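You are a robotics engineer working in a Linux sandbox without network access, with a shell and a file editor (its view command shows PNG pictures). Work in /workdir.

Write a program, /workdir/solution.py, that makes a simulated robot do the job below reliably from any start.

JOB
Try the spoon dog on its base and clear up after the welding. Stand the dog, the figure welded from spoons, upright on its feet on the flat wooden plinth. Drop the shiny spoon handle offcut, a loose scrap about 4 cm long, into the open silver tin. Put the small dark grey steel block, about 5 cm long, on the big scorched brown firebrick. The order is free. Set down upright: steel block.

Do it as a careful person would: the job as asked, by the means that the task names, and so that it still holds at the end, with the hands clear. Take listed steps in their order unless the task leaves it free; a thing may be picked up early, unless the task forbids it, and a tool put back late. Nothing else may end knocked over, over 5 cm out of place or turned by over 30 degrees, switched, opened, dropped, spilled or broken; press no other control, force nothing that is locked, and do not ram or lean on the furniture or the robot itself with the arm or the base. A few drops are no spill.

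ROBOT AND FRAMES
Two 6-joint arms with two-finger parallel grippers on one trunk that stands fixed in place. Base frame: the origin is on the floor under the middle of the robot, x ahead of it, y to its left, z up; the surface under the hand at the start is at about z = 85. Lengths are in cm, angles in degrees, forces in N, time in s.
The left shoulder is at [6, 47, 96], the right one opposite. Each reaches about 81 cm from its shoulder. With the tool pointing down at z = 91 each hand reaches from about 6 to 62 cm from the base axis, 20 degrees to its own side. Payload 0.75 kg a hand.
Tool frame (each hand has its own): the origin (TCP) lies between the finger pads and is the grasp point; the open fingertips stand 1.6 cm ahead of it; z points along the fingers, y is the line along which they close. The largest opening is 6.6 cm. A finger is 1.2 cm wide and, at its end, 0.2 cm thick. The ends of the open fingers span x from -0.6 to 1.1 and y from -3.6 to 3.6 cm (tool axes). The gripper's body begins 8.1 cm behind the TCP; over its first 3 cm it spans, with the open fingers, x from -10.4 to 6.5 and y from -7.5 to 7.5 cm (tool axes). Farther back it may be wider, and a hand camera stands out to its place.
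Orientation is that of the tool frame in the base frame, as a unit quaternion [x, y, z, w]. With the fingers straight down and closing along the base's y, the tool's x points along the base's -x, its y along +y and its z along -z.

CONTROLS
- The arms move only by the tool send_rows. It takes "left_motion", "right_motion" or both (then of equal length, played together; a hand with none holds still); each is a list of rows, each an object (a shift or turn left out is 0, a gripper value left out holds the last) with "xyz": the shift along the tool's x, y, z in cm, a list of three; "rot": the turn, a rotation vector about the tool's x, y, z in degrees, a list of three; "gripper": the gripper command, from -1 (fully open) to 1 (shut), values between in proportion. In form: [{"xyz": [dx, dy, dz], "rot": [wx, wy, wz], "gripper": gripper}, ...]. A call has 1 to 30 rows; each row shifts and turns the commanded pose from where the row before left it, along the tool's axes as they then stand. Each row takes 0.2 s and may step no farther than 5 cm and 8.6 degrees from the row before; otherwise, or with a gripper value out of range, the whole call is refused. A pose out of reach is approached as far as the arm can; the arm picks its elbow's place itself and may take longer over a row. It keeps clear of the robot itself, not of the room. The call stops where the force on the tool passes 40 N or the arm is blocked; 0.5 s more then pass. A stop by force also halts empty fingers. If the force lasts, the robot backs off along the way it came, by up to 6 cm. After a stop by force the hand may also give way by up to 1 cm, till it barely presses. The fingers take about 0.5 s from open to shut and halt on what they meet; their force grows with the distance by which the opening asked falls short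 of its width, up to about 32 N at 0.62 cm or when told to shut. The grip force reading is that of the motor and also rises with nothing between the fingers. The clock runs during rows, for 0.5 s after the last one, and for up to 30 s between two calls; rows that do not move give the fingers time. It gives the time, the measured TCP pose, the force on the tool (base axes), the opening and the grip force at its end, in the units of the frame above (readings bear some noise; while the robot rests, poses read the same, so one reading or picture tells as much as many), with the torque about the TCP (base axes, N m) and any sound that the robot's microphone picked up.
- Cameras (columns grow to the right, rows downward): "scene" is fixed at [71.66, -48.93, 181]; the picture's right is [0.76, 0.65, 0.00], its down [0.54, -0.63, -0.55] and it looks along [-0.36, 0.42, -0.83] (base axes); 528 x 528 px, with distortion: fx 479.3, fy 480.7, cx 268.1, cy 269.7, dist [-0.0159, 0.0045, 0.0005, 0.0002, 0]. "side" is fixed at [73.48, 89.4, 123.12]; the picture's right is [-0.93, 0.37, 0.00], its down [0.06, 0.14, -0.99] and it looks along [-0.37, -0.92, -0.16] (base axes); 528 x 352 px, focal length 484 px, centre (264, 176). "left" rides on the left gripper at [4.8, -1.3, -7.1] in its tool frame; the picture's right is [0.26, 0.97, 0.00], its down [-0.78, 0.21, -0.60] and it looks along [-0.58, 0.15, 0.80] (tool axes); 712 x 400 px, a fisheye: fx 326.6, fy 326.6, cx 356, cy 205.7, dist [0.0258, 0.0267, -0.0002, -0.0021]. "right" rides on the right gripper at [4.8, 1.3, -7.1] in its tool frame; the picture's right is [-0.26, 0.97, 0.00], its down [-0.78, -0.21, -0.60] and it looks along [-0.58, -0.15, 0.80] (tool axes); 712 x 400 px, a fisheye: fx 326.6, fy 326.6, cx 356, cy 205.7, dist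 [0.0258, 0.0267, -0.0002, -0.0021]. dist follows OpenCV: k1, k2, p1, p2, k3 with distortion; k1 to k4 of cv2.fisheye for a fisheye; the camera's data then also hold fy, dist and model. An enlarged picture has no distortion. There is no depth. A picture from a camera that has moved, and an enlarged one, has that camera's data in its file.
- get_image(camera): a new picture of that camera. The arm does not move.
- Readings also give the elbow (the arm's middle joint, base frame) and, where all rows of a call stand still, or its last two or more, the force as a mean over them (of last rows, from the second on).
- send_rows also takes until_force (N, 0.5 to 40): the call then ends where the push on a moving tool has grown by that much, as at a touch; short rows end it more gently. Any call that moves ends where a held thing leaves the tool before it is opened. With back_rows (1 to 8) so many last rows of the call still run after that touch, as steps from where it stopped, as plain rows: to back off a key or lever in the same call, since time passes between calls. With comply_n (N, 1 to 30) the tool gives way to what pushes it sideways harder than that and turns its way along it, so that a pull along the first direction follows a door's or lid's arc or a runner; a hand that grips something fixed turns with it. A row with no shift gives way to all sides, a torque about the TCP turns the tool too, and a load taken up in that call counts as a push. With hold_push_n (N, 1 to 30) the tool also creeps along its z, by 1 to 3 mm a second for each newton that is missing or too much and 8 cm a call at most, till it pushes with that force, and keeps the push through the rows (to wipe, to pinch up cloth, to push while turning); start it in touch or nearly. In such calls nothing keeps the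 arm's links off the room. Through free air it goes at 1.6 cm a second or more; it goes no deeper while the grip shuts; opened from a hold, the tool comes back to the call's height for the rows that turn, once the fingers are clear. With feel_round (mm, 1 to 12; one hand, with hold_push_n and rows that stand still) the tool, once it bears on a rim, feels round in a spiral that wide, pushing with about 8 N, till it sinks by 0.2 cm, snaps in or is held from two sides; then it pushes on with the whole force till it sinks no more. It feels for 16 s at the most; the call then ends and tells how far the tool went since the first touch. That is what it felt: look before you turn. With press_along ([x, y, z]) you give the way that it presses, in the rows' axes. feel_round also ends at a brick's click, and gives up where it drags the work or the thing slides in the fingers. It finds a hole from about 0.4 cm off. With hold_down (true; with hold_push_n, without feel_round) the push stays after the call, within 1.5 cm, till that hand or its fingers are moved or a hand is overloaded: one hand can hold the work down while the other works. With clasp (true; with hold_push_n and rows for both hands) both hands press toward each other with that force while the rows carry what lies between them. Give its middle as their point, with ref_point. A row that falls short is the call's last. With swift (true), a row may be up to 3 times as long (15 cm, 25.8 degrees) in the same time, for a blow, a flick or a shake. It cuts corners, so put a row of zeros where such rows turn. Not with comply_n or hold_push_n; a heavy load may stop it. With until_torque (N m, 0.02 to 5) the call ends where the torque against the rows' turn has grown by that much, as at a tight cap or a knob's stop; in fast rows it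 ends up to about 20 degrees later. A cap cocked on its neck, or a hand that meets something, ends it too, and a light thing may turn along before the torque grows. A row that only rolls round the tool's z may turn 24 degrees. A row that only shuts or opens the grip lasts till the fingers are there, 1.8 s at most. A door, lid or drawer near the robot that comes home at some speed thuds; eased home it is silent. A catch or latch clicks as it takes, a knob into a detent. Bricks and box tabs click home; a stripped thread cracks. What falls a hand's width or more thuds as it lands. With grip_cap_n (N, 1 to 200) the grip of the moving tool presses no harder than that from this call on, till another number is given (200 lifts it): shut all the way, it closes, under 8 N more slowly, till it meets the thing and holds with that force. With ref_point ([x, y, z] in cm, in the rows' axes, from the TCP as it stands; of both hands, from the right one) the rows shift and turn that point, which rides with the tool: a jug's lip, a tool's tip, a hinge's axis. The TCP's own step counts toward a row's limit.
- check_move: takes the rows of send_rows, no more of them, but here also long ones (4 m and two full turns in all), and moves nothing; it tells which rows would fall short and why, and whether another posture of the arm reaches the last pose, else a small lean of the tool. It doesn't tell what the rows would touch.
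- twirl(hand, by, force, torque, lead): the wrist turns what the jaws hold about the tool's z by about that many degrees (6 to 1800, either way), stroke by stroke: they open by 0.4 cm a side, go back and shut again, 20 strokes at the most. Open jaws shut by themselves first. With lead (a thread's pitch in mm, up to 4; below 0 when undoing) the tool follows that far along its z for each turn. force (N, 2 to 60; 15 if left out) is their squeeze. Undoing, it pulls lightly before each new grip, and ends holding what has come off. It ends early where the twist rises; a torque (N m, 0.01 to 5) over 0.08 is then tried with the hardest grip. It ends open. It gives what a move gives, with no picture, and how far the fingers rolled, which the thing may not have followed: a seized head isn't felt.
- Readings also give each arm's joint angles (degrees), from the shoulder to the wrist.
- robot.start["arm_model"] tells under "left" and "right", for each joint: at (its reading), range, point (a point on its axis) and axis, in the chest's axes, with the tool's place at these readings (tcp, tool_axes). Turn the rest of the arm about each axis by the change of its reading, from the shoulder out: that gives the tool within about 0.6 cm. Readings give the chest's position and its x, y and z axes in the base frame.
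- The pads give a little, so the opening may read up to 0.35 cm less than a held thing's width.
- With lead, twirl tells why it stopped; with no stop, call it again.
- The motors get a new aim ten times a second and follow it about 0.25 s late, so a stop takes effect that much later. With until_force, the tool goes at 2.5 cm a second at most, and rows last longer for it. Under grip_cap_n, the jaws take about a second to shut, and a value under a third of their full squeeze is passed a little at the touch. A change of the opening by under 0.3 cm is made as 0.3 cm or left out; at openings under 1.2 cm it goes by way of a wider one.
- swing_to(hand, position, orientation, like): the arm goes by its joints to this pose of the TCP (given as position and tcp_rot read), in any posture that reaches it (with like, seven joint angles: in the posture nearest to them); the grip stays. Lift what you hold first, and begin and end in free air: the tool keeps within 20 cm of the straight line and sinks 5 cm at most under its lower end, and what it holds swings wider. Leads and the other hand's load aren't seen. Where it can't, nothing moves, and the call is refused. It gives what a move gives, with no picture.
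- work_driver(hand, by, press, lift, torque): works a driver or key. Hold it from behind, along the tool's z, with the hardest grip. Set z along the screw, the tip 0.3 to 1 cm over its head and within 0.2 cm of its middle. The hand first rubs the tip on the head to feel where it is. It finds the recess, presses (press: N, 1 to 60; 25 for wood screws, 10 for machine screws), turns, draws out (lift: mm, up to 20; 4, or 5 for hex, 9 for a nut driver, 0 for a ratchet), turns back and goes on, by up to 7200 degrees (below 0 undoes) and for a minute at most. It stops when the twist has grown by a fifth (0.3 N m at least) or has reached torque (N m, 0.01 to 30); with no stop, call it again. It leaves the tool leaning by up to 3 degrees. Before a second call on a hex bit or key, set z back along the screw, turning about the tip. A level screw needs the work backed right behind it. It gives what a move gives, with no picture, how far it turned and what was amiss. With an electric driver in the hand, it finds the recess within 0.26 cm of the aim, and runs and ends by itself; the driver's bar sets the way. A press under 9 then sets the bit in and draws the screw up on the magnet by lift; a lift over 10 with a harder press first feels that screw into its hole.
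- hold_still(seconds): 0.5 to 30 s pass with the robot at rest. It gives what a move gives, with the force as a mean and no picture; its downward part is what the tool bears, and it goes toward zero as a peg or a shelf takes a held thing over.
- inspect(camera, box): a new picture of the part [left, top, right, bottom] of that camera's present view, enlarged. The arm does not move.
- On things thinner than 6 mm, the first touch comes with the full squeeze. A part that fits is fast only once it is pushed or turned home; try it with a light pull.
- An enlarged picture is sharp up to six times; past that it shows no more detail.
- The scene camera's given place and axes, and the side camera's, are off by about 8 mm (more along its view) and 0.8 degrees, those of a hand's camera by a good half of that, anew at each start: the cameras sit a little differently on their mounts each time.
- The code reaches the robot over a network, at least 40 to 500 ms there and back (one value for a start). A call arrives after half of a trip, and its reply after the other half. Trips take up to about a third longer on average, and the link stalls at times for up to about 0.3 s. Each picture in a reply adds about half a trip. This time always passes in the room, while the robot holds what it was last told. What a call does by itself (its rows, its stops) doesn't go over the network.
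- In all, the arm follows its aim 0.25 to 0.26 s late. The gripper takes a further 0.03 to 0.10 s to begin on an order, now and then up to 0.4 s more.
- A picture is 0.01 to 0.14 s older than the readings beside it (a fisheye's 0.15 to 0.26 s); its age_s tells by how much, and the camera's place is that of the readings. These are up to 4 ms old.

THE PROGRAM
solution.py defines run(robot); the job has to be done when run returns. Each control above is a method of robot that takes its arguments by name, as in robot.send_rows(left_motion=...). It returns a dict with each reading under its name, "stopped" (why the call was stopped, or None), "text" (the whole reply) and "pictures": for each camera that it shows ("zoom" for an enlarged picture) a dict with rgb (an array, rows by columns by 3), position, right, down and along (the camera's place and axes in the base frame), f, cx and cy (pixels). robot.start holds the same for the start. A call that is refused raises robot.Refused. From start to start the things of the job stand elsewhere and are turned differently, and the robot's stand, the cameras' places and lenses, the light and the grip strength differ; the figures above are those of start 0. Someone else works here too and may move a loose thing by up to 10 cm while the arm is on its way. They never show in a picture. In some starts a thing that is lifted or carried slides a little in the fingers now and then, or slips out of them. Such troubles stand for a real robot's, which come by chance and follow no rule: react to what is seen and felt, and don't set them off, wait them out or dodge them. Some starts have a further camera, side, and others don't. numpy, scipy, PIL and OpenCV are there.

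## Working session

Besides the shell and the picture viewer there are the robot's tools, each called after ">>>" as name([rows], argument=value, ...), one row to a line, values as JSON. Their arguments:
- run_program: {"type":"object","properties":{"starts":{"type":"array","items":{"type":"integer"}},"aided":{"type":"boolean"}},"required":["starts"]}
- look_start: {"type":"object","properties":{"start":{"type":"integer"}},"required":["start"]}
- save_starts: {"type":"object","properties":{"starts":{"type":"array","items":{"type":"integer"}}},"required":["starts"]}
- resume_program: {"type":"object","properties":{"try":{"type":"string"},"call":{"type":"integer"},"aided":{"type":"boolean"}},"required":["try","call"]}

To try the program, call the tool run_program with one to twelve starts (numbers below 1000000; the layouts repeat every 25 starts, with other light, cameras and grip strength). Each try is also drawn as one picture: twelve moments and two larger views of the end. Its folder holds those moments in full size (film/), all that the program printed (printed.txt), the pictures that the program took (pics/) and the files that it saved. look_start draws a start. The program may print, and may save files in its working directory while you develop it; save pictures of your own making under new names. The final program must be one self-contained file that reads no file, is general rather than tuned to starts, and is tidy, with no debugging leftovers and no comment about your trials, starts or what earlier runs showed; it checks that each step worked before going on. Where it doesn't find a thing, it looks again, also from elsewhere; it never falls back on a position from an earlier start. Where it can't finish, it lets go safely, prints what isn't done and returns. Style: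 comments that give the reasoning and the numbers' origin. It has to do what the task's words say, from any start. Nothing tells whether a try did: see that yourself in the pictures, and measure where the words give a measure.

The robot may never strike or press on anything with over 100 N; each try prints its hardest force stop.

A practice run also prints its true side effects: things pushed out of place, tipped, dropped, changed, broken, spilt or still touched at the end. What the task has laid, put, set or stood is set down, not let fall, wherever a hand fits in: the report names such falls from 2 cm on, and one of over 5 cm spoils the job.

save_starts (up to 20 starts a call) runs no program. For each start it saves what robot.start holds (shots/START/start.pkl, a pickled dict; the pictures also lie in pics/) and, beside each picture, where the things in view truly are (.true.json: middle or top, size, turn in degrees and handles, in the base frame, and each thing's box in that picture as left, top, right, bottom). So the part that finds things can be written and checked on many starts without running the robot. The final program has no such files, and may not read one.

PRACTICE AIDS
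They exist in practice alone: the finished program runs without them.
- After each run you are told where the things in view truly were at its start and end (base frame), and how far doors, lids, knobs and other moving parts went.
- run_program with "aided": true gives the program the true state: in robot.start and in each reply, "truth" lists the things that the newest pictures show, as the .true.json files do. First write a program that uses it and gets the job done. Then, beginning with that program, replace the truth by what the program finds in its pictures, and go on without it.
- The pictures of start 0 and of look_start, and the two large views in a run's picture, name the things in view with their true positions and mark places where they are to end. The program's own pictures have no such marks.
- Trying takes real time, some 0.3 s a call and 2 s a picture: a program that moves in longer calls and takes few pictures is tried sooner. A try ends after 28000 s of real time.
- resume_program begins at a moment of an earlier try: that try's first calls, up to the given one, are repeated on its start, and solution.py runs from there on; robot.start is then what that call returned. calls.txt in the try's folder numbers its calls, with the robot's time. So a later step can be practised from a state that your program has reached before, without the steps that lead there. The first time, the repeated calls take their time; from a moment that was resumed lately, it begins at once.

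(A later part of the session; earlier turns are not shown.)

```bash
cd /workdir && cat $(ls -d runs/*/ | tail -1)out.txt
```

```text
[8] plate [np.float64(0.61), np.float64(0.34)]
[8]   seek tin True 0.91 2nd 0.32 [ 71.14 -20.25  85.  ] 1 | true [ 71.11 -20.25  90.7 ] yaw 3 tilt 0
[8]   seek spoon dog True 0.46 2nd 0.2 [ 42.71 -13.98  87.  ] 29 | true [ 42.7  -13.89  96.2 ] yaw 28 tilt 0
[8]   seek plinth True 0.95 2nd 0.68 [ 39.22 -35.35  86.99] 8 | true [ 39.14 -35.3   88.2 ] yaw -172 tilt 0
[8]   seek firebrick True 0.66 2nd 0.46 [40.96  5.04 87.  ] 0 | true [40.97  5.1  88.5 ] yaw 0 tilt 0
[9] travel right [ 25.91 -27.   113.  ] left [0.54 0.34 0.24] gap 6.59
[10]  look right (263, 308) [-0.51 -1.33 -0.1 ] [-0.7 -3.1  3.4]
[11] travel right [ 24. -47. 114.] left [-0.48 -0.12  0.11] gap 6.59
[12] travel left [ 23.85   3.96 113.  ] left [-0.09 -0.19 -0.03] gap 6.59
[13]  look left (376, 486) [-0.81 -1.68  0.2 ] [-1.3  1.5 -2.4]
[13]   seek steel block True 0.61 2nd 0.31 [24.84 -7.67 87.  ] 79 | true [24.69 -7.62 88.2 ] yaw 79 tilt 0
[13]   seek offcut True 0.61 2nd 0.35 [29.63  7.78 87.01] 68 | true [29.47  7.78 87.5 ] yaw 68 tilt 6
[13] PLAN offcut right az-0 roll-9 tilt15 cost 5.1 last [ 70.08 -20.45  99.15]
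[15] travel left [ 24.  47. 114.] left [-0.12  0.1   0.1 ] gap 6.59
[17] travel right [27.76  6.5  95.77] left [-0.18  0.22  0.22] gap 2.25
[18]  look right (88, 111) [-0.48 -0.04 -0.17] [ 0.1 -0.4  0.8]
[19]   seek offcut True 0.61 2nd 0.33 [29.59  7.74 87.03] -112 | true [29.47  7.78 87.5 ] yaw 68 tilt 6
[21]  move True left [-0.04 -0.11 -0.24] 0.4
[22]  look right (53, 61) [ 0.01 -0.01 -0.04] [ 0.1 -0.1  0.1]
[23]   seek steel block False 0.5 2nd 0.21 [24.83 -7.69 87.  ] 79 | true [24.69 -7.62 88.2 ] yaw 79 tilt 0
[23]   seek offcut True 0.58 2nd 0.35 [29.62  7.77 87.04] 68 | true [29.47  7.78 87.5 ] yaw 68 tilt 6
[27]  move True left [ 0.16 -0.21 -0.06] 0.3
[28]  look right (53, 61) NO FIX
[29]   seek offcut False 0.44 2nd 0.42 [29.67  7.87 87.04] 70 | true [29.47  7.78 87.5 ] yaw 68 tilt 6
[29] TROUBLE the offcut is not where it should be
[32] travel right [ 25.91 -27.   113.  ] left [ 0.26  0.7  -0.8 ] gap 2.25
[33]  look right (494, 536) [-0.    0.06  0.06] [-0.  -0.1  0. ]
[39]   seek offcut True 0.65 2nd 0.32 [29.26  6.66 87.  ] -102 | true [29.47  7.78 87.5 ] yaw 68 tilt 6
[39] PLAN offcut left az180 roll-9 tilt-0 cost 5.8 RELAY [26.87  0.1  88.91]
[41] travel right [ 24. -47. 114.] left [-0.34 -0.12  0.09] gap 2.25
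[42] travel left [28.15  7.51 95.82] left [ 0.15 -0.61  0.45] gap 2.29
[43]  look left (90, 116) [-0.59  0.04 -0.03] [ 0.1  0.  -0.2]
[44]   seek offcut True 0.65 2nd 0.32 [29.62  7.77 87.02] -113 | true [29.47  7.78 87.5 ] yaw 68 tilt 6
[47]  move True left [ 0.11 -0.   -0.02] 0.3
[48]  look left (79, 93) [-0.02  0.02 -0.06] [ 0.1 -0.   0. ]
[49]   seek steel block False 0.48 2nd 0.24 [24.83 -7.69 87.  ] 79 | true [24.69 -7.62 88.2 ] yaw 79 tilt 0
[49]   seek offcut True 0.7 2nd 0.39 [29.62  7.74 87.02] 67 | true [29.47  7.78 87.5 ] yaw 68 tilt 6
[50]  move True left [ 0.07 -0.08 -0.05] 0.6
[51]  look left (69, 78) [ 0.    0.03 -0.03] [-0.1  0.1  0.1]
[52]   seek offcut True 0.61 2nd 0.46 [29.63  7.73 87.03] -113 | true [29.47  7.78 87.5 ] yaw 68 tilt 6
[53]  shut gap 1.01 32.1
[54] travel left [26.81  0.21 90.33] left [ 0.04 -0.06  0.1 ] gap 1.01
[55]  look left (70, 77) [ 0.1  -0.01 -0.04] [0.1 0.  0. ]
[56]   in fingers 0.7 [26.65 -0.66 88.11] pitch -8.4 roll -0.0 slip [0.27 0.25 0.22] [ 0.1  7.9 -5.6] | true [26.68 -0.52 88.9 ] yaw 75 tilt 8
[57] travel left [27.07  0.08 90.71] left [ 0.01 -0.15  0.42] gap 1.01
[58]  look left (66, 68) [ 0.04 -0.02  0.  ] [0.2 0.1 0. ]
[59]   in fingers 0.65 [26.85 -0.33 88.08] pitch 1.2 roll -0.7 slip [-0.03  0.03 -0.  ] [-0.2 -1.3 -1.6] | true [26.88 -0.42 88.9 ] yaw 71 tilt 11
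[60] travel left [27.12  0.07 90.69] left [-0.1   0.19  0.48] gap 1.01
[61]  look left (61, 70) [-0.01 -0.    0.02] [ 0.2  0.1 -0. ]
[62]   in fingers 0.62 [26.95 -0.67 88.  ] pitch -0.2 roll -0.4 slip [-0.    0.03  0.01] [-0.1  0.9 -0.8] | true [26.98 -0.72 88.8 ] yaw 69 tilt 11
[64]  move True left [ 0.05 -0.26 -0.45] 0.7
[67]  press left [-0.05  0.31 -0.01] gap 1.01 [4.6, -12.0, 3.2]
[68]  look left (63, 67) [-0.02 -0.03  0.03] [0.3 0.1 0.2]
[69]   in fingers 0.52 [26.97 -0.89 86.99] pitch -0.9 roll 0.4 slip [ 0.   -0.02  0.04] [-0.5 -0.4 -1.5] | true [26.98 -0.92 87.8 ] yaw 68 tilt 11
[71]  look left (62, 68) [-0.05 -0.01  0.06] [0.1 0.3 0.1]
[74]  look left (116, 127) [ 0.01 -0.03 -0.03] [ 0.  -0.1 -0.1]
[75]   seek offcut True 0.66 2nd 0.33 [27.1  -0.94 87.01] -112 | true [26.98 -0.92 87.5 ] yaw 68 tilt 6
[75] PLAN offcut right az180 roll0 tilt-0 cost 2.4 last [ 70.08 -20.45  99.15]
[77] travel left [ 24.  47. 114.] left [ 0.5  -0.65  0.4 ] gap 2.31
[78] travel right [27.32 -0.38 95.93] left [-0.08  0.25  0.04] gap 2.25
[79]  look right (198, 221) [ 0.01  0.03 -0.04] [ 0.  -0.1  0.2]
[80]   seek offcut True 0.67 2nd 0.32 [27.1  -0.94 87.02] -112 | true [26.98 -0.92 87.5 ] yaw 68 tilt 6
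[82]  move True left [-0.03 -0.03 -0.18] 0.3
[83]  look right (110, 119) [-0.    0.01  0.03] [ 0. -0. -0.]
[84]   seek offcut True 0.63 2nd 0.3 [27.13 -0.91 87.01] 67 | true [26.98 -0.92 87.5 ] yaw 68 tilt 6
[85]  move True left [ 0.08 -0.13 -0.05] 0.6
[86]  look right (66, 70) [-0.02 -0.02  0.01] [0.  0.1 0. ]
[87]   seek offcut True 0.51 2nd 0.32 [27.1  -0.92 87.02] -111 | true [26.98 -0.92 87.5 ] yaw 68 tilt 6
[88]  shut gap 0.99 31.9
[91] travel right [ 70.08 -20.45  99.15] left [0.27 0.32 0.56] gap 1.01
[92]  look right (91, 102) [-0.16  0.05  0.16] [-0.1 -0.4  0.5]
[94]    SOUND ['heard: thud'] []
[95]  look right (140, 160) [-0.03  0.01 -0.04] [ 0.1 -0.3 -0. ]
[96] PLAN steel block left az-0 roll0 tilt-0 cost 1.3 last [42.83  5.96 92.2 ]
[99] travel right [ 24. -47. 114.] left [-0.19 -0.27  0.52] gap 4.01
[101] travel left [24.81 -7.05 96.31] left [-0.43 -0.08  0.45] gap 5.02
[102]  look left (140, 164) [ 0.08 -0.01 -0.07] [-0.1 -0.1 -0.1]
[103]   seek spoon dog False 0.11 2nd 0.1 [49.04 -8.07 86.99] -16 | true [ 48.1  -10.99  92.3 ] yaw 32 tilt 45
[103]   seek steel block False 0.46 2nd 0.17 [24.83 -7.68 86.99] 79 | true [24.69 -7.62 88.2 ] yaw 79 tilt 0
[103] TROUBLE the steel block is not where it should be
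[105]    STOP t: 214.4 None
[107] travel left [ 24.  47. 114.] left [-0.03 -0.04  0.4 ] gap 5.02
[108] travel right [ 25.91 -27.   113.  ] left [ 0.31  0.32 -0.18] gap 4.01
[109]  look right (260, 315) [-0.01 -0.02 -0.01] [0.1 0.1 0.1]
[115]   seek steel block True 0.6 2nd 0.22 [24.84 -7.68 87.  ] 79 | true [24.69 -7.62 88.2 ] yaw 79 tilt 0
[115] PLAN steel block left az-0 roll0 tilt-0 cost 1.3 last [42.77  5.94 92.2 ]
[117] travel right [ 24. -47. 114.] left [-0.56 -0.04  0.29] gap 4.01
[119] travel left [24.79 -6.95 96.32] left [-0.06 -0.46  0.57] gap 5.02
[120]  look left (145, 164) [ 0.07 -0.01 -0.01] [ 0.1 -0.1 -0. ]
[121]   seek spoon dog False 0.11 2nd 0.11 [42.4  -5.38 87.  ] 155 | true [ 48.1  -10.99  92.3 ] yaw 32 tilt 45
[121]   seek steel block False 0.5 2nd 0.19 [24.84 -7.69 87.  ] 79 | true [24.69 -7.62 88.2 ] yaw 79 tilt 0
[121] TROUBLE the steel block is not where it should be
[124] travel left [ 24.  47. 114.] left [ 0.61 -0.64  0.26] gap 5.02
[125] travel right [ 25.91 -27.   113.  ] left [ 0.37  0.13 -0.27] gap 4.01
[126]  look right (517, 560) [ 0.06  0.07 -0.01] [-0.   0.1 -0. ]
[132]   seek steel block True 0.59 2nd 0.25 [24.84 -7.68 87.  ] 79 | true [24.69 -7.62 88.2 ] yaw 79 tilt 0
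[132] PLAN steel block left az-0 roll0 tilt-0 cost 1.3 last [42.79  5.93 92.2 ]
[134] travel right [ 24. -47. 114.] left [-0.43 -0.35  0.14] gap 4.01
[136] travel left [24.8  -6.98 96.32] left [-0.09 -0.25  0.8 ] gap 5.02
[137]  look left (139, 157) [ 0.03  0.   -0.01] [-0.1  0.  -0. ]
[138]   seek spoon dog False 0.11 2nd 0.11 [42.4  -5.38 87.  ] 155 | true [ 48.1  -10.99  92.3 ] yaw 32 tilt 45
[138]   seek steel block False 0.48 2nd 0.19 [24.83 -7.68 87.  ] 79 | true [24.69 -7.62 88.2 ] yaw 79 tilt 0
[138] TROUBLE the steel block is not where it should be
[141] travel left [ 24.  47. 114.] left [ 0.43 -0.89  0.1 ] gap 5.02
[142] travel right [ 25.91 -27.   113.  ] left [0.52 0.38 0.35] gap 4.01
[143]  look right (490, 532) [-0.   -0.   -0.01] [-0. -0. -0.]
[149]   seek steel block True 0.59 2nd 0.18 [24.84 -7.68 87.  ] 79 | true [24.69 -7.62 88.2 ] yaw 79 tilt 0
[149] PLAN steel block left az-0 roll0 tilt-0 cost 1.3 last [42.81  5.93 92.21]
[151] travel right [ 24. -47. 114.] left [-0.43 -0.35 -0.23] gap 4.01
[153] travel left [24.8  -6.97 96.32] left [-0.01 -0.21  0.45] gap 5.02
[154]  look left (151, 170) [-0.   -0.01  0.  ] [-0.1 -0.  -0. ]
[155]   seek spoon dog False 0.11 2nd 0.11 [42.66 -5.23 87.  ] 152 | true [ 48.1  -10.99  92.3 ] yaw 32 tilt 45
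[155]   seek steel block False 0.48 2nd 0.19 [24.83 -7.69 87.  ] 79 | true [24.69 -7.62 88.2 ] yaw 79 tilt 0
[155] TROUBLE the steel block is not where it should be
[157]    STOP t: 325.4 None
[159] travel left [ 24.  47. 114.] left [ 0.2  -0.03  0.61] gap 5.02
[160] travel right [ 25.91 -27.   113.  ] left [ 0.36  0.2  -0.14] gap 4.01
[161]  look right (397, 443) [ 0.01 -0.01  0.01] [-0.  0. -0.]
[167]   seek steel block True 0.59 2nd 0.2 [24.84 -7.69 87.  ] 79 | true [24.69 -7.62 88.2 ] yaw 79 tilt 0
[167] PLAN steel block left az-0 roll0 tilt-0 cost 1.3 last [42.79  5.93 92.21]
[169] travel right [ 24. -47. 114.] left [-0.34 -0.27  0.22] gap 4.01
[171] travel left [24.79 -6.96 96.32] left [-0.31 -0.66  0.59] gap 5.02
[172]  look left (147, 166) [ 0.01 -0.01 -0.02] [-0.1  0.   0.1]
[173]   seek spoon dog False 0.11 2nd 0.1 [42.44 -5.39 87.  ] 155 | true [ 48.1  -10.99  92.3 ] yaw 32 tilt 45
[173]   seek steel block False 0.49 2nd 0.2 [24.83 -7.68 87.  ] 79 | true [24.69 -7.62 88.2 ] yaw 79 tilt 0
[173] TROUBLE the steel block is not where it should be
[176] travel left [ 24.  47. 114.] left [ 0.66 -0.78  0.07] gap 5.02
[177] travel right [ 25.91 -27.   113.  ] left [ 0.56  0.25 -0.19] gap 4.01
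[178]  look right (360, 415) [-0.   -0.   -0.01] [-0. -0.  0.]
[184]   seek steel block True 0.59 2nd 0.19 [24.85 -7.68 87.  ] 79 | true [24.69 -7.62 88.2 ] yaw 79 tilt 0
[184] PLAN spoon dog right az-0 roll0 tilt-0 cost 0.0 last [ 37.14 -35.66 100.4 ]
[186] travel right [ 40.89 -14.96 104.91] left [-0.01 -0.03  0.3 ] gap 3.61
[187]  look right (344, 408) [-0.01  0.1   0.04] [-0.1 -0.2 -0.1]
[188]   seek spoon dog False 0.12 2nd 0.1 [ 49.63 -12.83  87.01] 10 | true [ 48.1  -10.99  92.3 ] yaw 32 tilt 45
[188] TROUBLE the spoon dog is not where it should be
[191] travel right [ 25.91 -27.   113.  ] left [-0.04  0.06 -0.22] gap 3.61
[192]  look right (254, 294) [-0.05 -0.01 -0.04] [ 0.1 -0.1  0.1]
[198]   seek spoon dog False 0.16 2nd 0.16 [ 55.02 -14.02  85.  ] 94 | true [ 48.1  -10.99  92.3 ] yaw 32 tilt 45
[198]   seek spoon dog False 0.24 2nd 0.22 [52.42  9.27 89.89] -82 | true [ 48.1  -10.99  92.3 ] yaw 32 tilt 45
[199] travel right [ 24. -47. 114.] left [0.18 0.06 0.01] gap 3.61
[200] travel left [ 24.19   2.86 113.  ] left [-0.11  0.01 -0.16] gap 5.02
[201]  look left (350, 450) [ 0.03 -0.03  0.03] [-0.3  0.1 -0.1]
[207]   seek spoon dog False 0.2 2nd 0.19 [ 55.06 -20.35  85.  ] 94 | true [ 48.1  -10.99  92.3 ] yaw 32 tilt 45
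[207]   seek spoon dog False 0.24 2nd 0.23 [ 56.35 -35.9   85.  ] -84 | true [ 48.1  -10.99  92.3 ] yaw 32 tilt 45
[208] travel left [ 24.  47. 114.] left [ 0.11 -0.01  0.3 ] gap 5.02
[209] travel right [ 21.91 -13.   113.  ] left [0.31 0.3  0.01] gap 3.61
[210]  look right (390, 466) [ 0.03 -0.07  0.  ] [-0.   0.1  0.1]
[216]   seek spoon dog False 0.12 2nd 0.11 [ 55.13 -18.07  85.  ] 93 | true [ 48.1  -10.99  92.3 ] yaw 32 tilt 45
[216]   seek spoon dog False 0.24 2nd 0.23 [52.43  9.27 89.89] -82 | true [ 48.1  -10.99  92.3 ] yaw 32 tilt 45
[217] travel right [ 24. -47. 114.] left [-0.48 -0.13  0.14] gap 3.61
[218] travel left [ 27.91  11.   113.  ] left [ 0.11 -0.16  0.38] gap 5.02
[219]  look left (512, 641) [-0.05 -0.06  0.06] [-0.4  0.3 -0.1]
[225]   seek spoon dog False 0.12 2nd 0.09 [ 55.07 -17.91  84.98] 94 | true [ 48.1  -10.99  92.3 ] yaw 32 tilt 45
[225]   seek spoon dog False 0.2 2nd 0.18 [29.66 30.86 84.98] -95 | true [ 48.1  -10.99  92.3 ] yaw 32 tilt 45
[226] travel left [ 24.  47. 114.] left [-0.45  0.13  0.12] gap 5.02
[227] travel right [ 27.91 -39.   113.  ] left [ 0.67  0.08 -0.1 ] gap 3.61
[228]  look right (456, 512) [-0.05  0.05  0.04] [-0.  -0.3  0.1]
[234]   seek spoon dog False 0.16 2nd 0.14 [51.68 -6.36 87.  ] -109 | true [ 48.1  -10.99  92.3 ] yaw 32 tilt 45
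[234]   seek spoon dog False 0.23 2nd 0.22 [53.35  9.49 89.89] -85 | true [ 48.1  -10.99  92.3 ] yaw 32 tilt 45
[235] travel right [ 34.59  -8.37 113.  ] left [-0.02 -0.25  0.21] gap 3.61
[236]  look right (424, 529) [-0.05  0.06  0.05] [-0.2 -0.2  0.1]
[242]   seek spoon dog False 0.16 2nd 0.11 [ 55.11 -18.02  84.99] 93 | true [ 48.1  -10.99  92.3 ] yaw 32 tilt 45
[242]   seek spoon dog False 0.22 2nd 0.21 [29.86 28.18 85.  ] 98 | true [ 48.1  -10.99  92.3 ] yaw 32 tilt 45
[243] travel right [ 37.91 -27.   113.  ] left [-0.15 -0.28  0.68] gap 3.61
[244]  look right (612, 693) [-0.07  0.02  0.12] [-0.  -0.1 -0.1]
[250]   seek spoon dog False 0.13 2nd 0.13 [ 41.98 -13.56  87.  ] 17 | true [ 48.1  -10.99  92.3 ] yaw 32 tilt 45
[250]   seek spoon dog False 0.23 2nd 0.22 [31.48 10.56 87.  ] -97 | true [ 48.1  -10.99  92.3 ] yaw 32 tilt 45
[251] travel right [ 43.63  -9.46 113.  ] left [ 0.2   0.54 -1.13] gap 3.61
[252]  look right (688, 745) [-0.17  0.08  0.09] [ 0.  -0.  -0.1]
[258]   seek spoon dog False 0.11 2nd 0.11 [ 30.93 -11.57  87.  ] -101 | true [ 48.1  -10.99  92.3 ] yaw 32 tilt 45
[258]   seek spoon dog False 0.22 2nd 0.2 [29.7  31.56 85.  ] -94 | true [ 48.1  -10.99  92.3 ] yaw 32 tilt 45
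[259] travel right [ 49.91 -29.   113.  ] left [-0.36 -0.59  1.27] gap 3.61
[260]  look right (481, 504) [-0.11  0.05  0.19] [-0.1 -0.2 -0.1]
[266]   seek spoon dog False 0.16 2nd 0.15 [ 54.94 -14.35  85.  ] 95 | true [ 48.1  -10.99  92.3 ] yaw 32 tilt 45
[266]   seek spoon dog False 0.23 2nd 0.22 [52.43  9.27 89.89] -82 | true [ 48.1  -10.99  92.3 ] yaw 32 tilt 45
[266] TROUBLE the spoon dog is nowhere to be seen
[267] travel left [ 24.  47. 114.] left [-0.11 -0.06  0.14] gap 5.02
[268] travel right [ 24. -47. 114.] left [ 0.09  0.42 -0.16] gap 3.61
[268] end t 552.1
```

```bash
cd /workdir && ls . src dev runs | head -150 && wc -l src/*.py
```

```text
.:
build.sh
dev
pics
runs
shots
solution.py
src
start0
view

dev:
base.py
cal7.pkl
exp1.py
exp2.py
exp3.py
exp4.py
exp5.py
exp6.py
f1.py
f2.py
geo.py
k1.py
k2.py
log.py
p1.py
p2.py
reg.py
rel.py
relA.py
s1.py
s2.py
s3.py
s4.py
sheet.py
t1.py
t2.py
t3.py
t4.py
t5.py
t6.py
t7.py
t8.py
t9.py
truths.py
v8.py
vis.py

runs:
003_start0
003_start5
004_start0
005_start13
005_start15
005_start19
005_start28
005_start6
005_start8
006_start13
006_start19
007_start1
007_start13
007_start15
007_start17
007_start20
007_start22
007_start23
007_start32
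007_start39
007_start6
007_start7
007_start9
008_start1
008_start13
008_start6
008_start7
009_start0
010_start0
011_start0
012_start0
013_start0
014_start0
015_start0
016_start0

src:
a_geometry.py
b_shapes.py
c_vision.py
d_arm.py
e_room.py
f_plans.py
g_job.py
  142 src/a_geometry.py
  180 src/b_shapes.py
  274 src/c_vision.py
  199 src/d_arm.py
  234 src/e_room.py
  177 src/f_plans.py
  212 src/g_job.py
 1418 total
```

```bash
cd /workdir && cat src/a_geometry.py src/b_shapes.py
```

```text
import copy
from collections import namedtuple
from itertools import product

import cv2
import numpy as np
from scipy.spatial import ConvexHull, cKDTree
from scipy.spatial.transform import Rotation

# ------------------------------------------------------------------ geometry
# Lengths are in cm. A pose is a 4 x 4 matrix. A "twist" is a small shift and a
# small turn (rotation vector, radians) along the base's axes.

X, Y, Z = np.eye(3)


def unit(v):
    return v / np.linalg.norm(v, axis=-1, keepdims=True).clip(1e-9)


def turn(axis, degrees):
    return cv2.Rodrigues(np.radians(degrees) * np.asarray(axis, float))[0]


def pose(position=(0, 0, 0), axes=np.eye(3)):
    T = np.eye(4)
    T[:3, :3], T[:3, 3] = axes, position
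    return T


def shifted(T, shift):
    return pose(T[:3, 3] + shift, T[:3, :3])


def apply(T, points):
    return np.asarray(points, float) @ T[:3, :3].T + T[:3, 3]


def inverse(T):
    return np.linalg.inv(T)


def heading(T):
    return np.degrees(np.arctan2(T[1, 0], T[0, 0]))


def lean(T):
    return np.degrees(np.arccos(min(T[2, 2], 1)))


def twisted(T, twist):
    """The pose T, turned about its own origin and shifted."""
    return pose(T[:3, 3] + twist[:3], cv2.Rodrigues(np.array(twist[3:], float))[0] @ T[:3, :3])


def twist_between(A, B):
    """The twist that takes pose A to pose B."""
    return np.r_[B[:3, 3] - A[:3, 3], Rotation.from_matrix(B[:3, :3] @ A[:3, :3].T).as_rotvec()]


def apart(A, B):
    """Distance (cm) and angle (degrees) between two poses."""
    twist = twist_between(A, B)
    return np.linalg.norm(twist[:3]), np.degrees(np.linalg.norm(twist[3:]))


def line(A, B, step=1.0, degrees=3.0):
    """Poses along the straight way from A (left out) to B."""
    distance, angle = apart(A, B)
    count = int(max(1, np.ceil(distance / step), np.ceil(angle / degrees)))
    twist = twist_between(A, B)
    return [twisted(A, twist * (k + 1) / count) for k in range(count)]


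class View:
    """A picture and its camera; frame is the camera's pose (right, down, along)."""

    def __init__(self, picture):
        self.rgb = np.ascontiguousarray(picture["rgb"])
        u, _, vt = np.linalg.svd(np.column_stack([picture[k] for k in ("right", "down", "along")]))
        self.frame = pose(picture["position"], u @ vt)
        self.focal = np.array([picture["f"], picture.get("fy", picture["f"])], float)
        self.centre = np.array([picture["cx"], picture["cy"]], float)
        self.lens = picture.get("model")
        self.dist = np.array(picture.get("dist", np.zeros(5)), float)
        # The tone has two channels, brightness and warmth (red over blue). In logarithms a
        # contrast is the same in light and in shade; the 30 keeps the grain of the blacks
        # from counting. Warmth is faint and grainy, so it is doubled and smoothed more.
        logs = np.log(self.rgb.astype(np.float32) + 30)
        self.tone = np.dstack([cv2.GaussianBlur(logs.mean(2), (0, 0), 0.7),
                               cv2.GaussianBlur(2 * (logs[..., 0] - logs[..., 2]), (0, 0), 1.3)])
        self.open = np.ones(self.rgb.shape[:2], np.uint8)  # 0 where the robot hides the room
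        self.shrunk = {}

    @property
    def eye(self):
        return self.frame[:3, 3]

    def at(self, frame):
        """The same picture, taken from a corrected place."""
        other = copy.copy(self)
        other.frame = frame
        return other

    def without(self, hulls, margin=2):
        """The same picture, with convex bodies (each a set of points) counted as unseen."""
        other = copy.copy(self)
        hidden = np.zeros_like(self.open)
        for points in hulls:
            cv2.fillConvexPoly(hidden, cv2.convexHull(self.project(points).astype(np.int32)), 1)
        other.open = self.open & (1 - cv2.dilate(hidden, np.ones((2 * margin + 1,) * 2)))
        return other

    def project(self, points):
        q = (np.asarray(points, float) - self.eye) @ self.frame[:3, :3]
        k = self.dist
        if self.lens == "fisheye":
            r = np.hypot(q[..., 0], q[..., 1]) + 1e-9
            angle = np.arctan2(r, q[..., 2])
            a2 = np.minimum(angle, 1.5) ** 2
            xy = q[..., :2] * (angle * (1 + a2 * (k[0] + a2 * (k[1] + a2 * (k[2] + a2 * k[3])))) / r)[..., None]
        else:
            xy = q[..., :2] / np.maximum(q[..., 2:], 1e-3)
            if self.lens == "radial":
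                x, y = xy[..., 0], xy[..., 1]
                r2 = np.minimum(x * x + y * y, 1.5)
                gain = 1 + r2 * (k[0] + r2 * (k[1] + r2 * k[4]))
                xy = np.stack([x * gain + 2 * k[2] * x * y + k[3] * (r2 + 2 * x * x),
                               y * gain + 2 * k[3] * x * y + k[2] * (r2 + 2 * y * y)], -1)
        return (xy * self.focal + self.centre).clip(-1e4, 1e4)

    def sample(self, image, uv):
        """Values of a picture-sized array at the pixels uv (0 outside the picture)."""
        flat = uv.reshape(-1, uv.shape[-2], 2).astype(np.float32)
        values = cv2.remap(image, flat[..., 0], flat[..., 1], cv2.INTER_LINEAR)
        return values.reshape(uv.shape[:-1] + image.shape[2:])

    def shows(self, uv):
        height, width = self.open.shape
        within = (uv > 4).all(-1) & (uv[..., 0] < width - 5) & (uv[..., 1] < height - 5)
        return within & (self.sample(self.open, uv) > 0)

# -------------------------------------------------------------------- shapes
# Shapes and sizes were measured in enlarged pictures; where a thing stands is always
# looked up anew. A shape's frame has its origin under its middle, x along its length.
# An edge is a row of nine numbers: a point, its direction, and a face's normal (the
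# edge shows where that face does; zero for an edge that shows from everywhere).

BENCH, PLATE_TOP = 85.0, 87.0  # the welding plate is 2 cm thick


def outline(corners, step, closed=False, facing=(0, 0, 0)):
    """Edges about step apart along a chain of points."""
    P = np.asarray(corners, float)
    P = np.vstack([P, P[:1]]) if closed else P
    run = np.r_[0, np.cumsum(np.linalg.norm(np.diff(P, axis=0), axis=1))]
    count = max(1, int(round(run[-1] / step)))
    at = (np.arange(count) + 0.5) * run[-1] / count
    i = np.searchsorted(run, at) - 1
    along = unit(P[i + 1] - P[i])
    return np.hstack([P[i] + along * (at - run[i])[:, None], along, np.tile(facing, (count, 1))])


def oval(heel, tip, across, egg=0.0):
    """The rim of a spoon's bowl, which narrows toward the tip; with egg = 0 an ellipse."""
    heel, tip, a = np.array(heel), np.array(tip), np.linspace(0, 2 * np.pi, 72, endpoint=False)
    return (heel + tip) / 2 + np.outer(np.cos(a), tip - heel) / 2 + np.outer(np.sin(a) * (1 - egg * np.cos(a)), across)


def ring(x, y, z, radius):
    return oval((x - radius, y, z), (x + radius, y, z), (0, radius, 0))


def strip(nodes, step):
    """Both edges of a flat handle given by nodes (x, y, z, half width along y)."""
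    nodes = np.array(nodes, float)
    return np.vstack([outline(nodes[:, :3] + side * nodes[:, 3:] * Y, step) for side in (-1, 1)])


def mirrored(edges):
    return np.vstack([edges, edges * np.tile([1, -1, 1], edges.shape[1] // 3)])


def rectangle(length, width):
    return np.array([(-1, -1), (1, -1), (1, 1), (-1, 1)]) * [length / 2, width / 2]


def prism(corners, height, step):
    """The edges of a slab with these corners (anticlockwise)."""
    foot = np.c_[corners, np.zeros(len(corners))]
    edges = []
    for a, b in zip(foot, np.roll(foot, -1, 0)):
        out = unit(np.cross(b - a, Z))
        edges += [outline([a + height * Z, b + height * Z], step), outline([a, b], step, facing=out)]
        edges += [outline([c, c + height * Z], 2 * step, facing=out) for c in (a, b)]
    return np.vstack(edges)


def depth_in(corners, points):
    """How far inside the corners' convex hull the points lie, seen from above."""
    hull = cv2.convexHull(np.asarray(corners)[:, :2].astype(np.float32))[:, 0]
    inward = unit(np.roll(hull, -1, 0) - hull)[:, ::-1] * [-1, 1]
    return (np.asarray(points)[..., :2] @ inward.T - (hull * inward).sum(1)).min(-1)


def filled(corners, z, step):
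    """Points all over a convex polygon."""
    P = np.asarray(corners, float)[:, :2]
    grid = np.stack(np.meshgrid(*[np.arange(a + step / 2, b, step) for a, b in zip(P.min(0), P.max(0))]), -1)
    inner = grid.reshape(-1, 2)[depth_in(P, grid.reshape(-1, 2)) > 0]
    return np.c_[inner, np.full(len(inner), z)]


def border(corners, z, margin, step):
    """Points round a polygon, margin outside it (inside it for a negative margin)."""
    edges = outline(np.c_[corners, np.full(len(corners), z)], step, closed=True)
    return edges[:, :3] + margin * np.cross(edges[:, 3:6], Z)


def carried(T, edges):
    return np.hstack([apply(T, edges[:, :3]), edges[:, 3:6] @ T[:3, :3].T, edges[:, 6:] @ T[:3, :3].T])


class Shape:
    """What a thing looks like and what room it takes.

    parts: convex sets of points that together make up the thing.
    cell: the grid of the search. headings: the range in which to seek.
    enough: the score from which a match is believed.
    cue: a quality in which the thing differs from what is round it, by how much, and
    from which height up.
    """

    def __init__(self, name, edges, parts, cell, headings, enough, cue=None):
        self.name, self.edges, self.parts = name, edges, parts
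        self.cell, self.headings, self.enough, self.cue = cell, headings, enough, cue
        corners = np.vstack(parts)
        self.radius, self.height = np.hypot(*corners[:, :2].T).max(), corners[:, 2].max()
        self.footprint = cv2.convexHull(corners[:, :2].astype(np.float32))[:, 0].astype(float)
        self.body = np.vstack([edges[:, :3]] + [filled(p, p[:, 2].max(), 1.0) for p in parts])
        # Any long edge in the room matches one side of a small thing, but it runs on past the ends.
        length, width = self.footprint.max(0)
        self.beyond = [outline([(end * (length + 0.5), y, z), (end * (length + 2.5), y, z)], 0.3)
                       for end in (-1, 1) for y in np.linspace(-width, width, 5) for z in (0, self.height)
                       if self.radius < 4]


def slab(name, corners, height, cell, headings, enough, cue):
    solid = np.vstack([np.c_[corners, np.full(len(corners), z)] for z in (0, height)])
    return Shape(name, prism(corners, height, 2.5 * cell), [solid], cell, headings, enough, cue)


def dome(rim, bulge):
    return np.vstack([rim[::4], (rim[::4] + rim.mean(0)) / 2 + bulge])


def lengths(nodes):
    """The straight lengths of a handle, as parts."""
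    ends = [np.array([(x, y - w, z), (x, y + w, z)]) for x, y, z, w in nodes]
    return [np.vstack(pair) for pair in zip(ends, ends[1:])]


# The dog stands on the rims of two spoon bowls; head and ears are three more.
FOOT = oval((-8.6, 3.0, 0), (-1.79, 3.22, 0), (0.27, 2.04, 0), 0.16)
HEAD = oval((4.89, 0, 11.74), (12.13, 0, 11.14), (0, 2.13, 0), 0.17)
EAR = oval((5.83, 1.28, 12.35), (5.21, 2.53, 16.75), (0.07, 1.36, -0.38), 0.23)
LEG = [(-8.76, 2.65, 0.44, 0.28), (-10.12, 2.41, 2.31, 0.15), (-7.37, 1.61, 7.96, 0.67),
       (-8.76, 1.17, 10.72, 0.81), (-9.39, 1.01, 12.04, 0.42)]
BACK = [(-8.75, 0, 10.59, 0.38), (-7.67, 0, 10.58, 0.67), (-3.07, 0, 10.11, 0.42),
        (2.46, 0, 9.43, 0.24), (3.74, 0, 10.23, 0.29), (4.76, 0, 11.77, 0.28)]
TAIL = [(-9.62, 0, 10.71, 0.13), (-10.96, 0, 12.46, 0.2), (-11.69, 0, 14.43, 0.49),
        (-11.93, 0, 16.63, 0.84), (-12.04, 0, 18.24, 0.54)]
DOG = Shape("spoon dog",
            np.vstack([mirrored(np.vstack([outline(FOOT, 0.6, True), outline(EAR, 0.6, True), strip(LEG, 0.6)])),
                       outline(HEAD, 0.6, True), strip(BACK, 0.6), strip(TAIL, 0.6)]),
            [part * [1, side, 1] for part in [dome(FOOT, 0.9 * Z), dome(EAR, -0.6 * X)] + lengths(LEG)
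             for side in (-1, 1)] + [dome(HEAD, 0.9 * Z)] + lengths(BACK) + lengths(TAIL),
            cell=0.25, headings=(0, 360), enough=0.33)

# The offcut is an arch on its two ends. It glints all over, with plain metal round it.
ARCH = [(-2.18, 0, 0.03, 0.24), (-1.3, 0, 0.66, 0.53), (-0.3, 0, 0.99, 0.57), (1, 0, 0.68, 0.5), (2.1, 0, 0.2, 0.34)]
OFFCUT = Shape("offcut",
               np.vstack([strip(ARCH, 0.22)] + [outline([(x, -w, z), (x, w, z)], 0.22) for x, _, z, w in ARCH[::4]]),
               [np.vstack(lengths(ARCH))], cell=0.12, headings=(0, 360), enough=0.5, cue=("busy", 0.4, 0))

BLOCK = slab("steel block", rectangle(5, 2), 2.4, 0.15, (0, 180), 0.5, ("dark", 0.5, 0))
PLINTH = slab("plinth", rectangle(26, 13), 2.5, 0.35, (0, 180), 0.5, ("warm", 0.8, 0))
BRICK = slab("firebrick", [(-12.24, -1.97), (7.56, -9.42), (12.86, 4.5), (-0.27, 9.54)], 2.87,
             0.35, (0, 360), 0.4, ("warm", 0.25, 2.8))

TIN_RADIUS, TIN_HEIGHT = 5.0, 11.5
TIN = Shape("tin", outline(ring(0, 0, TIN_HEIGHT, TIN_RADIUS - 0.1), 0.6, True),
            [np.vstack([ring(0, 0, z, TIN_RADIUS)[::3] for z in (0, TIN_HEIGHT)])],
            cell=0.25, headings=(0, 1), enough=0.55)

# The plate's frame lies in its top. It has eight bolt holes and lies about square to the robot.
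PLATE_CORNERS = rectangle(30.9, 57.4)
HOLES = [(x, y) for x in (-13.95, 13.8) for y in (-23.33, -8.0, 6.5, 20.6)]
PLATE = Shape("welding plate",
              np.vstack([outline(ring(x, y, 0, 0.8), 0.45, True) for x, y in HOLES]
                        + [prism(PLATE_CORNERS, 2, 1.3) - [0, 0, 2, 0, 0, 0, 0, 0, 0]]),
              [np.c_[PLATE_CORNERS, np.zeros(4)]], cell=0.25, headings=(-20, 20), enough=0.35)


def finger_edges(gap):
    """The fingers' outline as a hand camera sees it: tip, inner and outer edge (tool frame)."""
    one = np.vstack([outline([(0.88, 0, 1.62), (-0.08, 0, 1.62)], 0.14),
                     outline([(-0.08, 0, 1.62), (-1.76, 0.46, -3)], 0.2),
                     outline([(0.88, 0.2, 1.62), (1.6, 1.75, -2)], 0.17)])
    one[:, 1] += gap / 2
    return mirrored(one)


def finger_parts(gap):
    """Each finger as two convex parts, a wedge and the knuckle on its camera side."""
    wedge = [(x, y, 1.62) for x in (-0.08, 0.88) for y in (0, 0.2)]
    wedge += [(x, y, -7) for x in (-3.2, 2.6) for y in (0.85, 3.9)]
    knuckle = np.vstack([oval((1.0, y, -5.4), (3.45, y, -5.4), (0, 0, 1.25))[::6] for y in (0.65, 2.8)])
    knuckle = np.vstack([knuckle, [(1.9, 0.55, -3.6), (1.9, 2.6, -3.6)]])
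    return [(part + gap / 2 * Y) * [1, side, 1] for part in (np.array(wedge), knuckle) for side in (-1, 1)]
```

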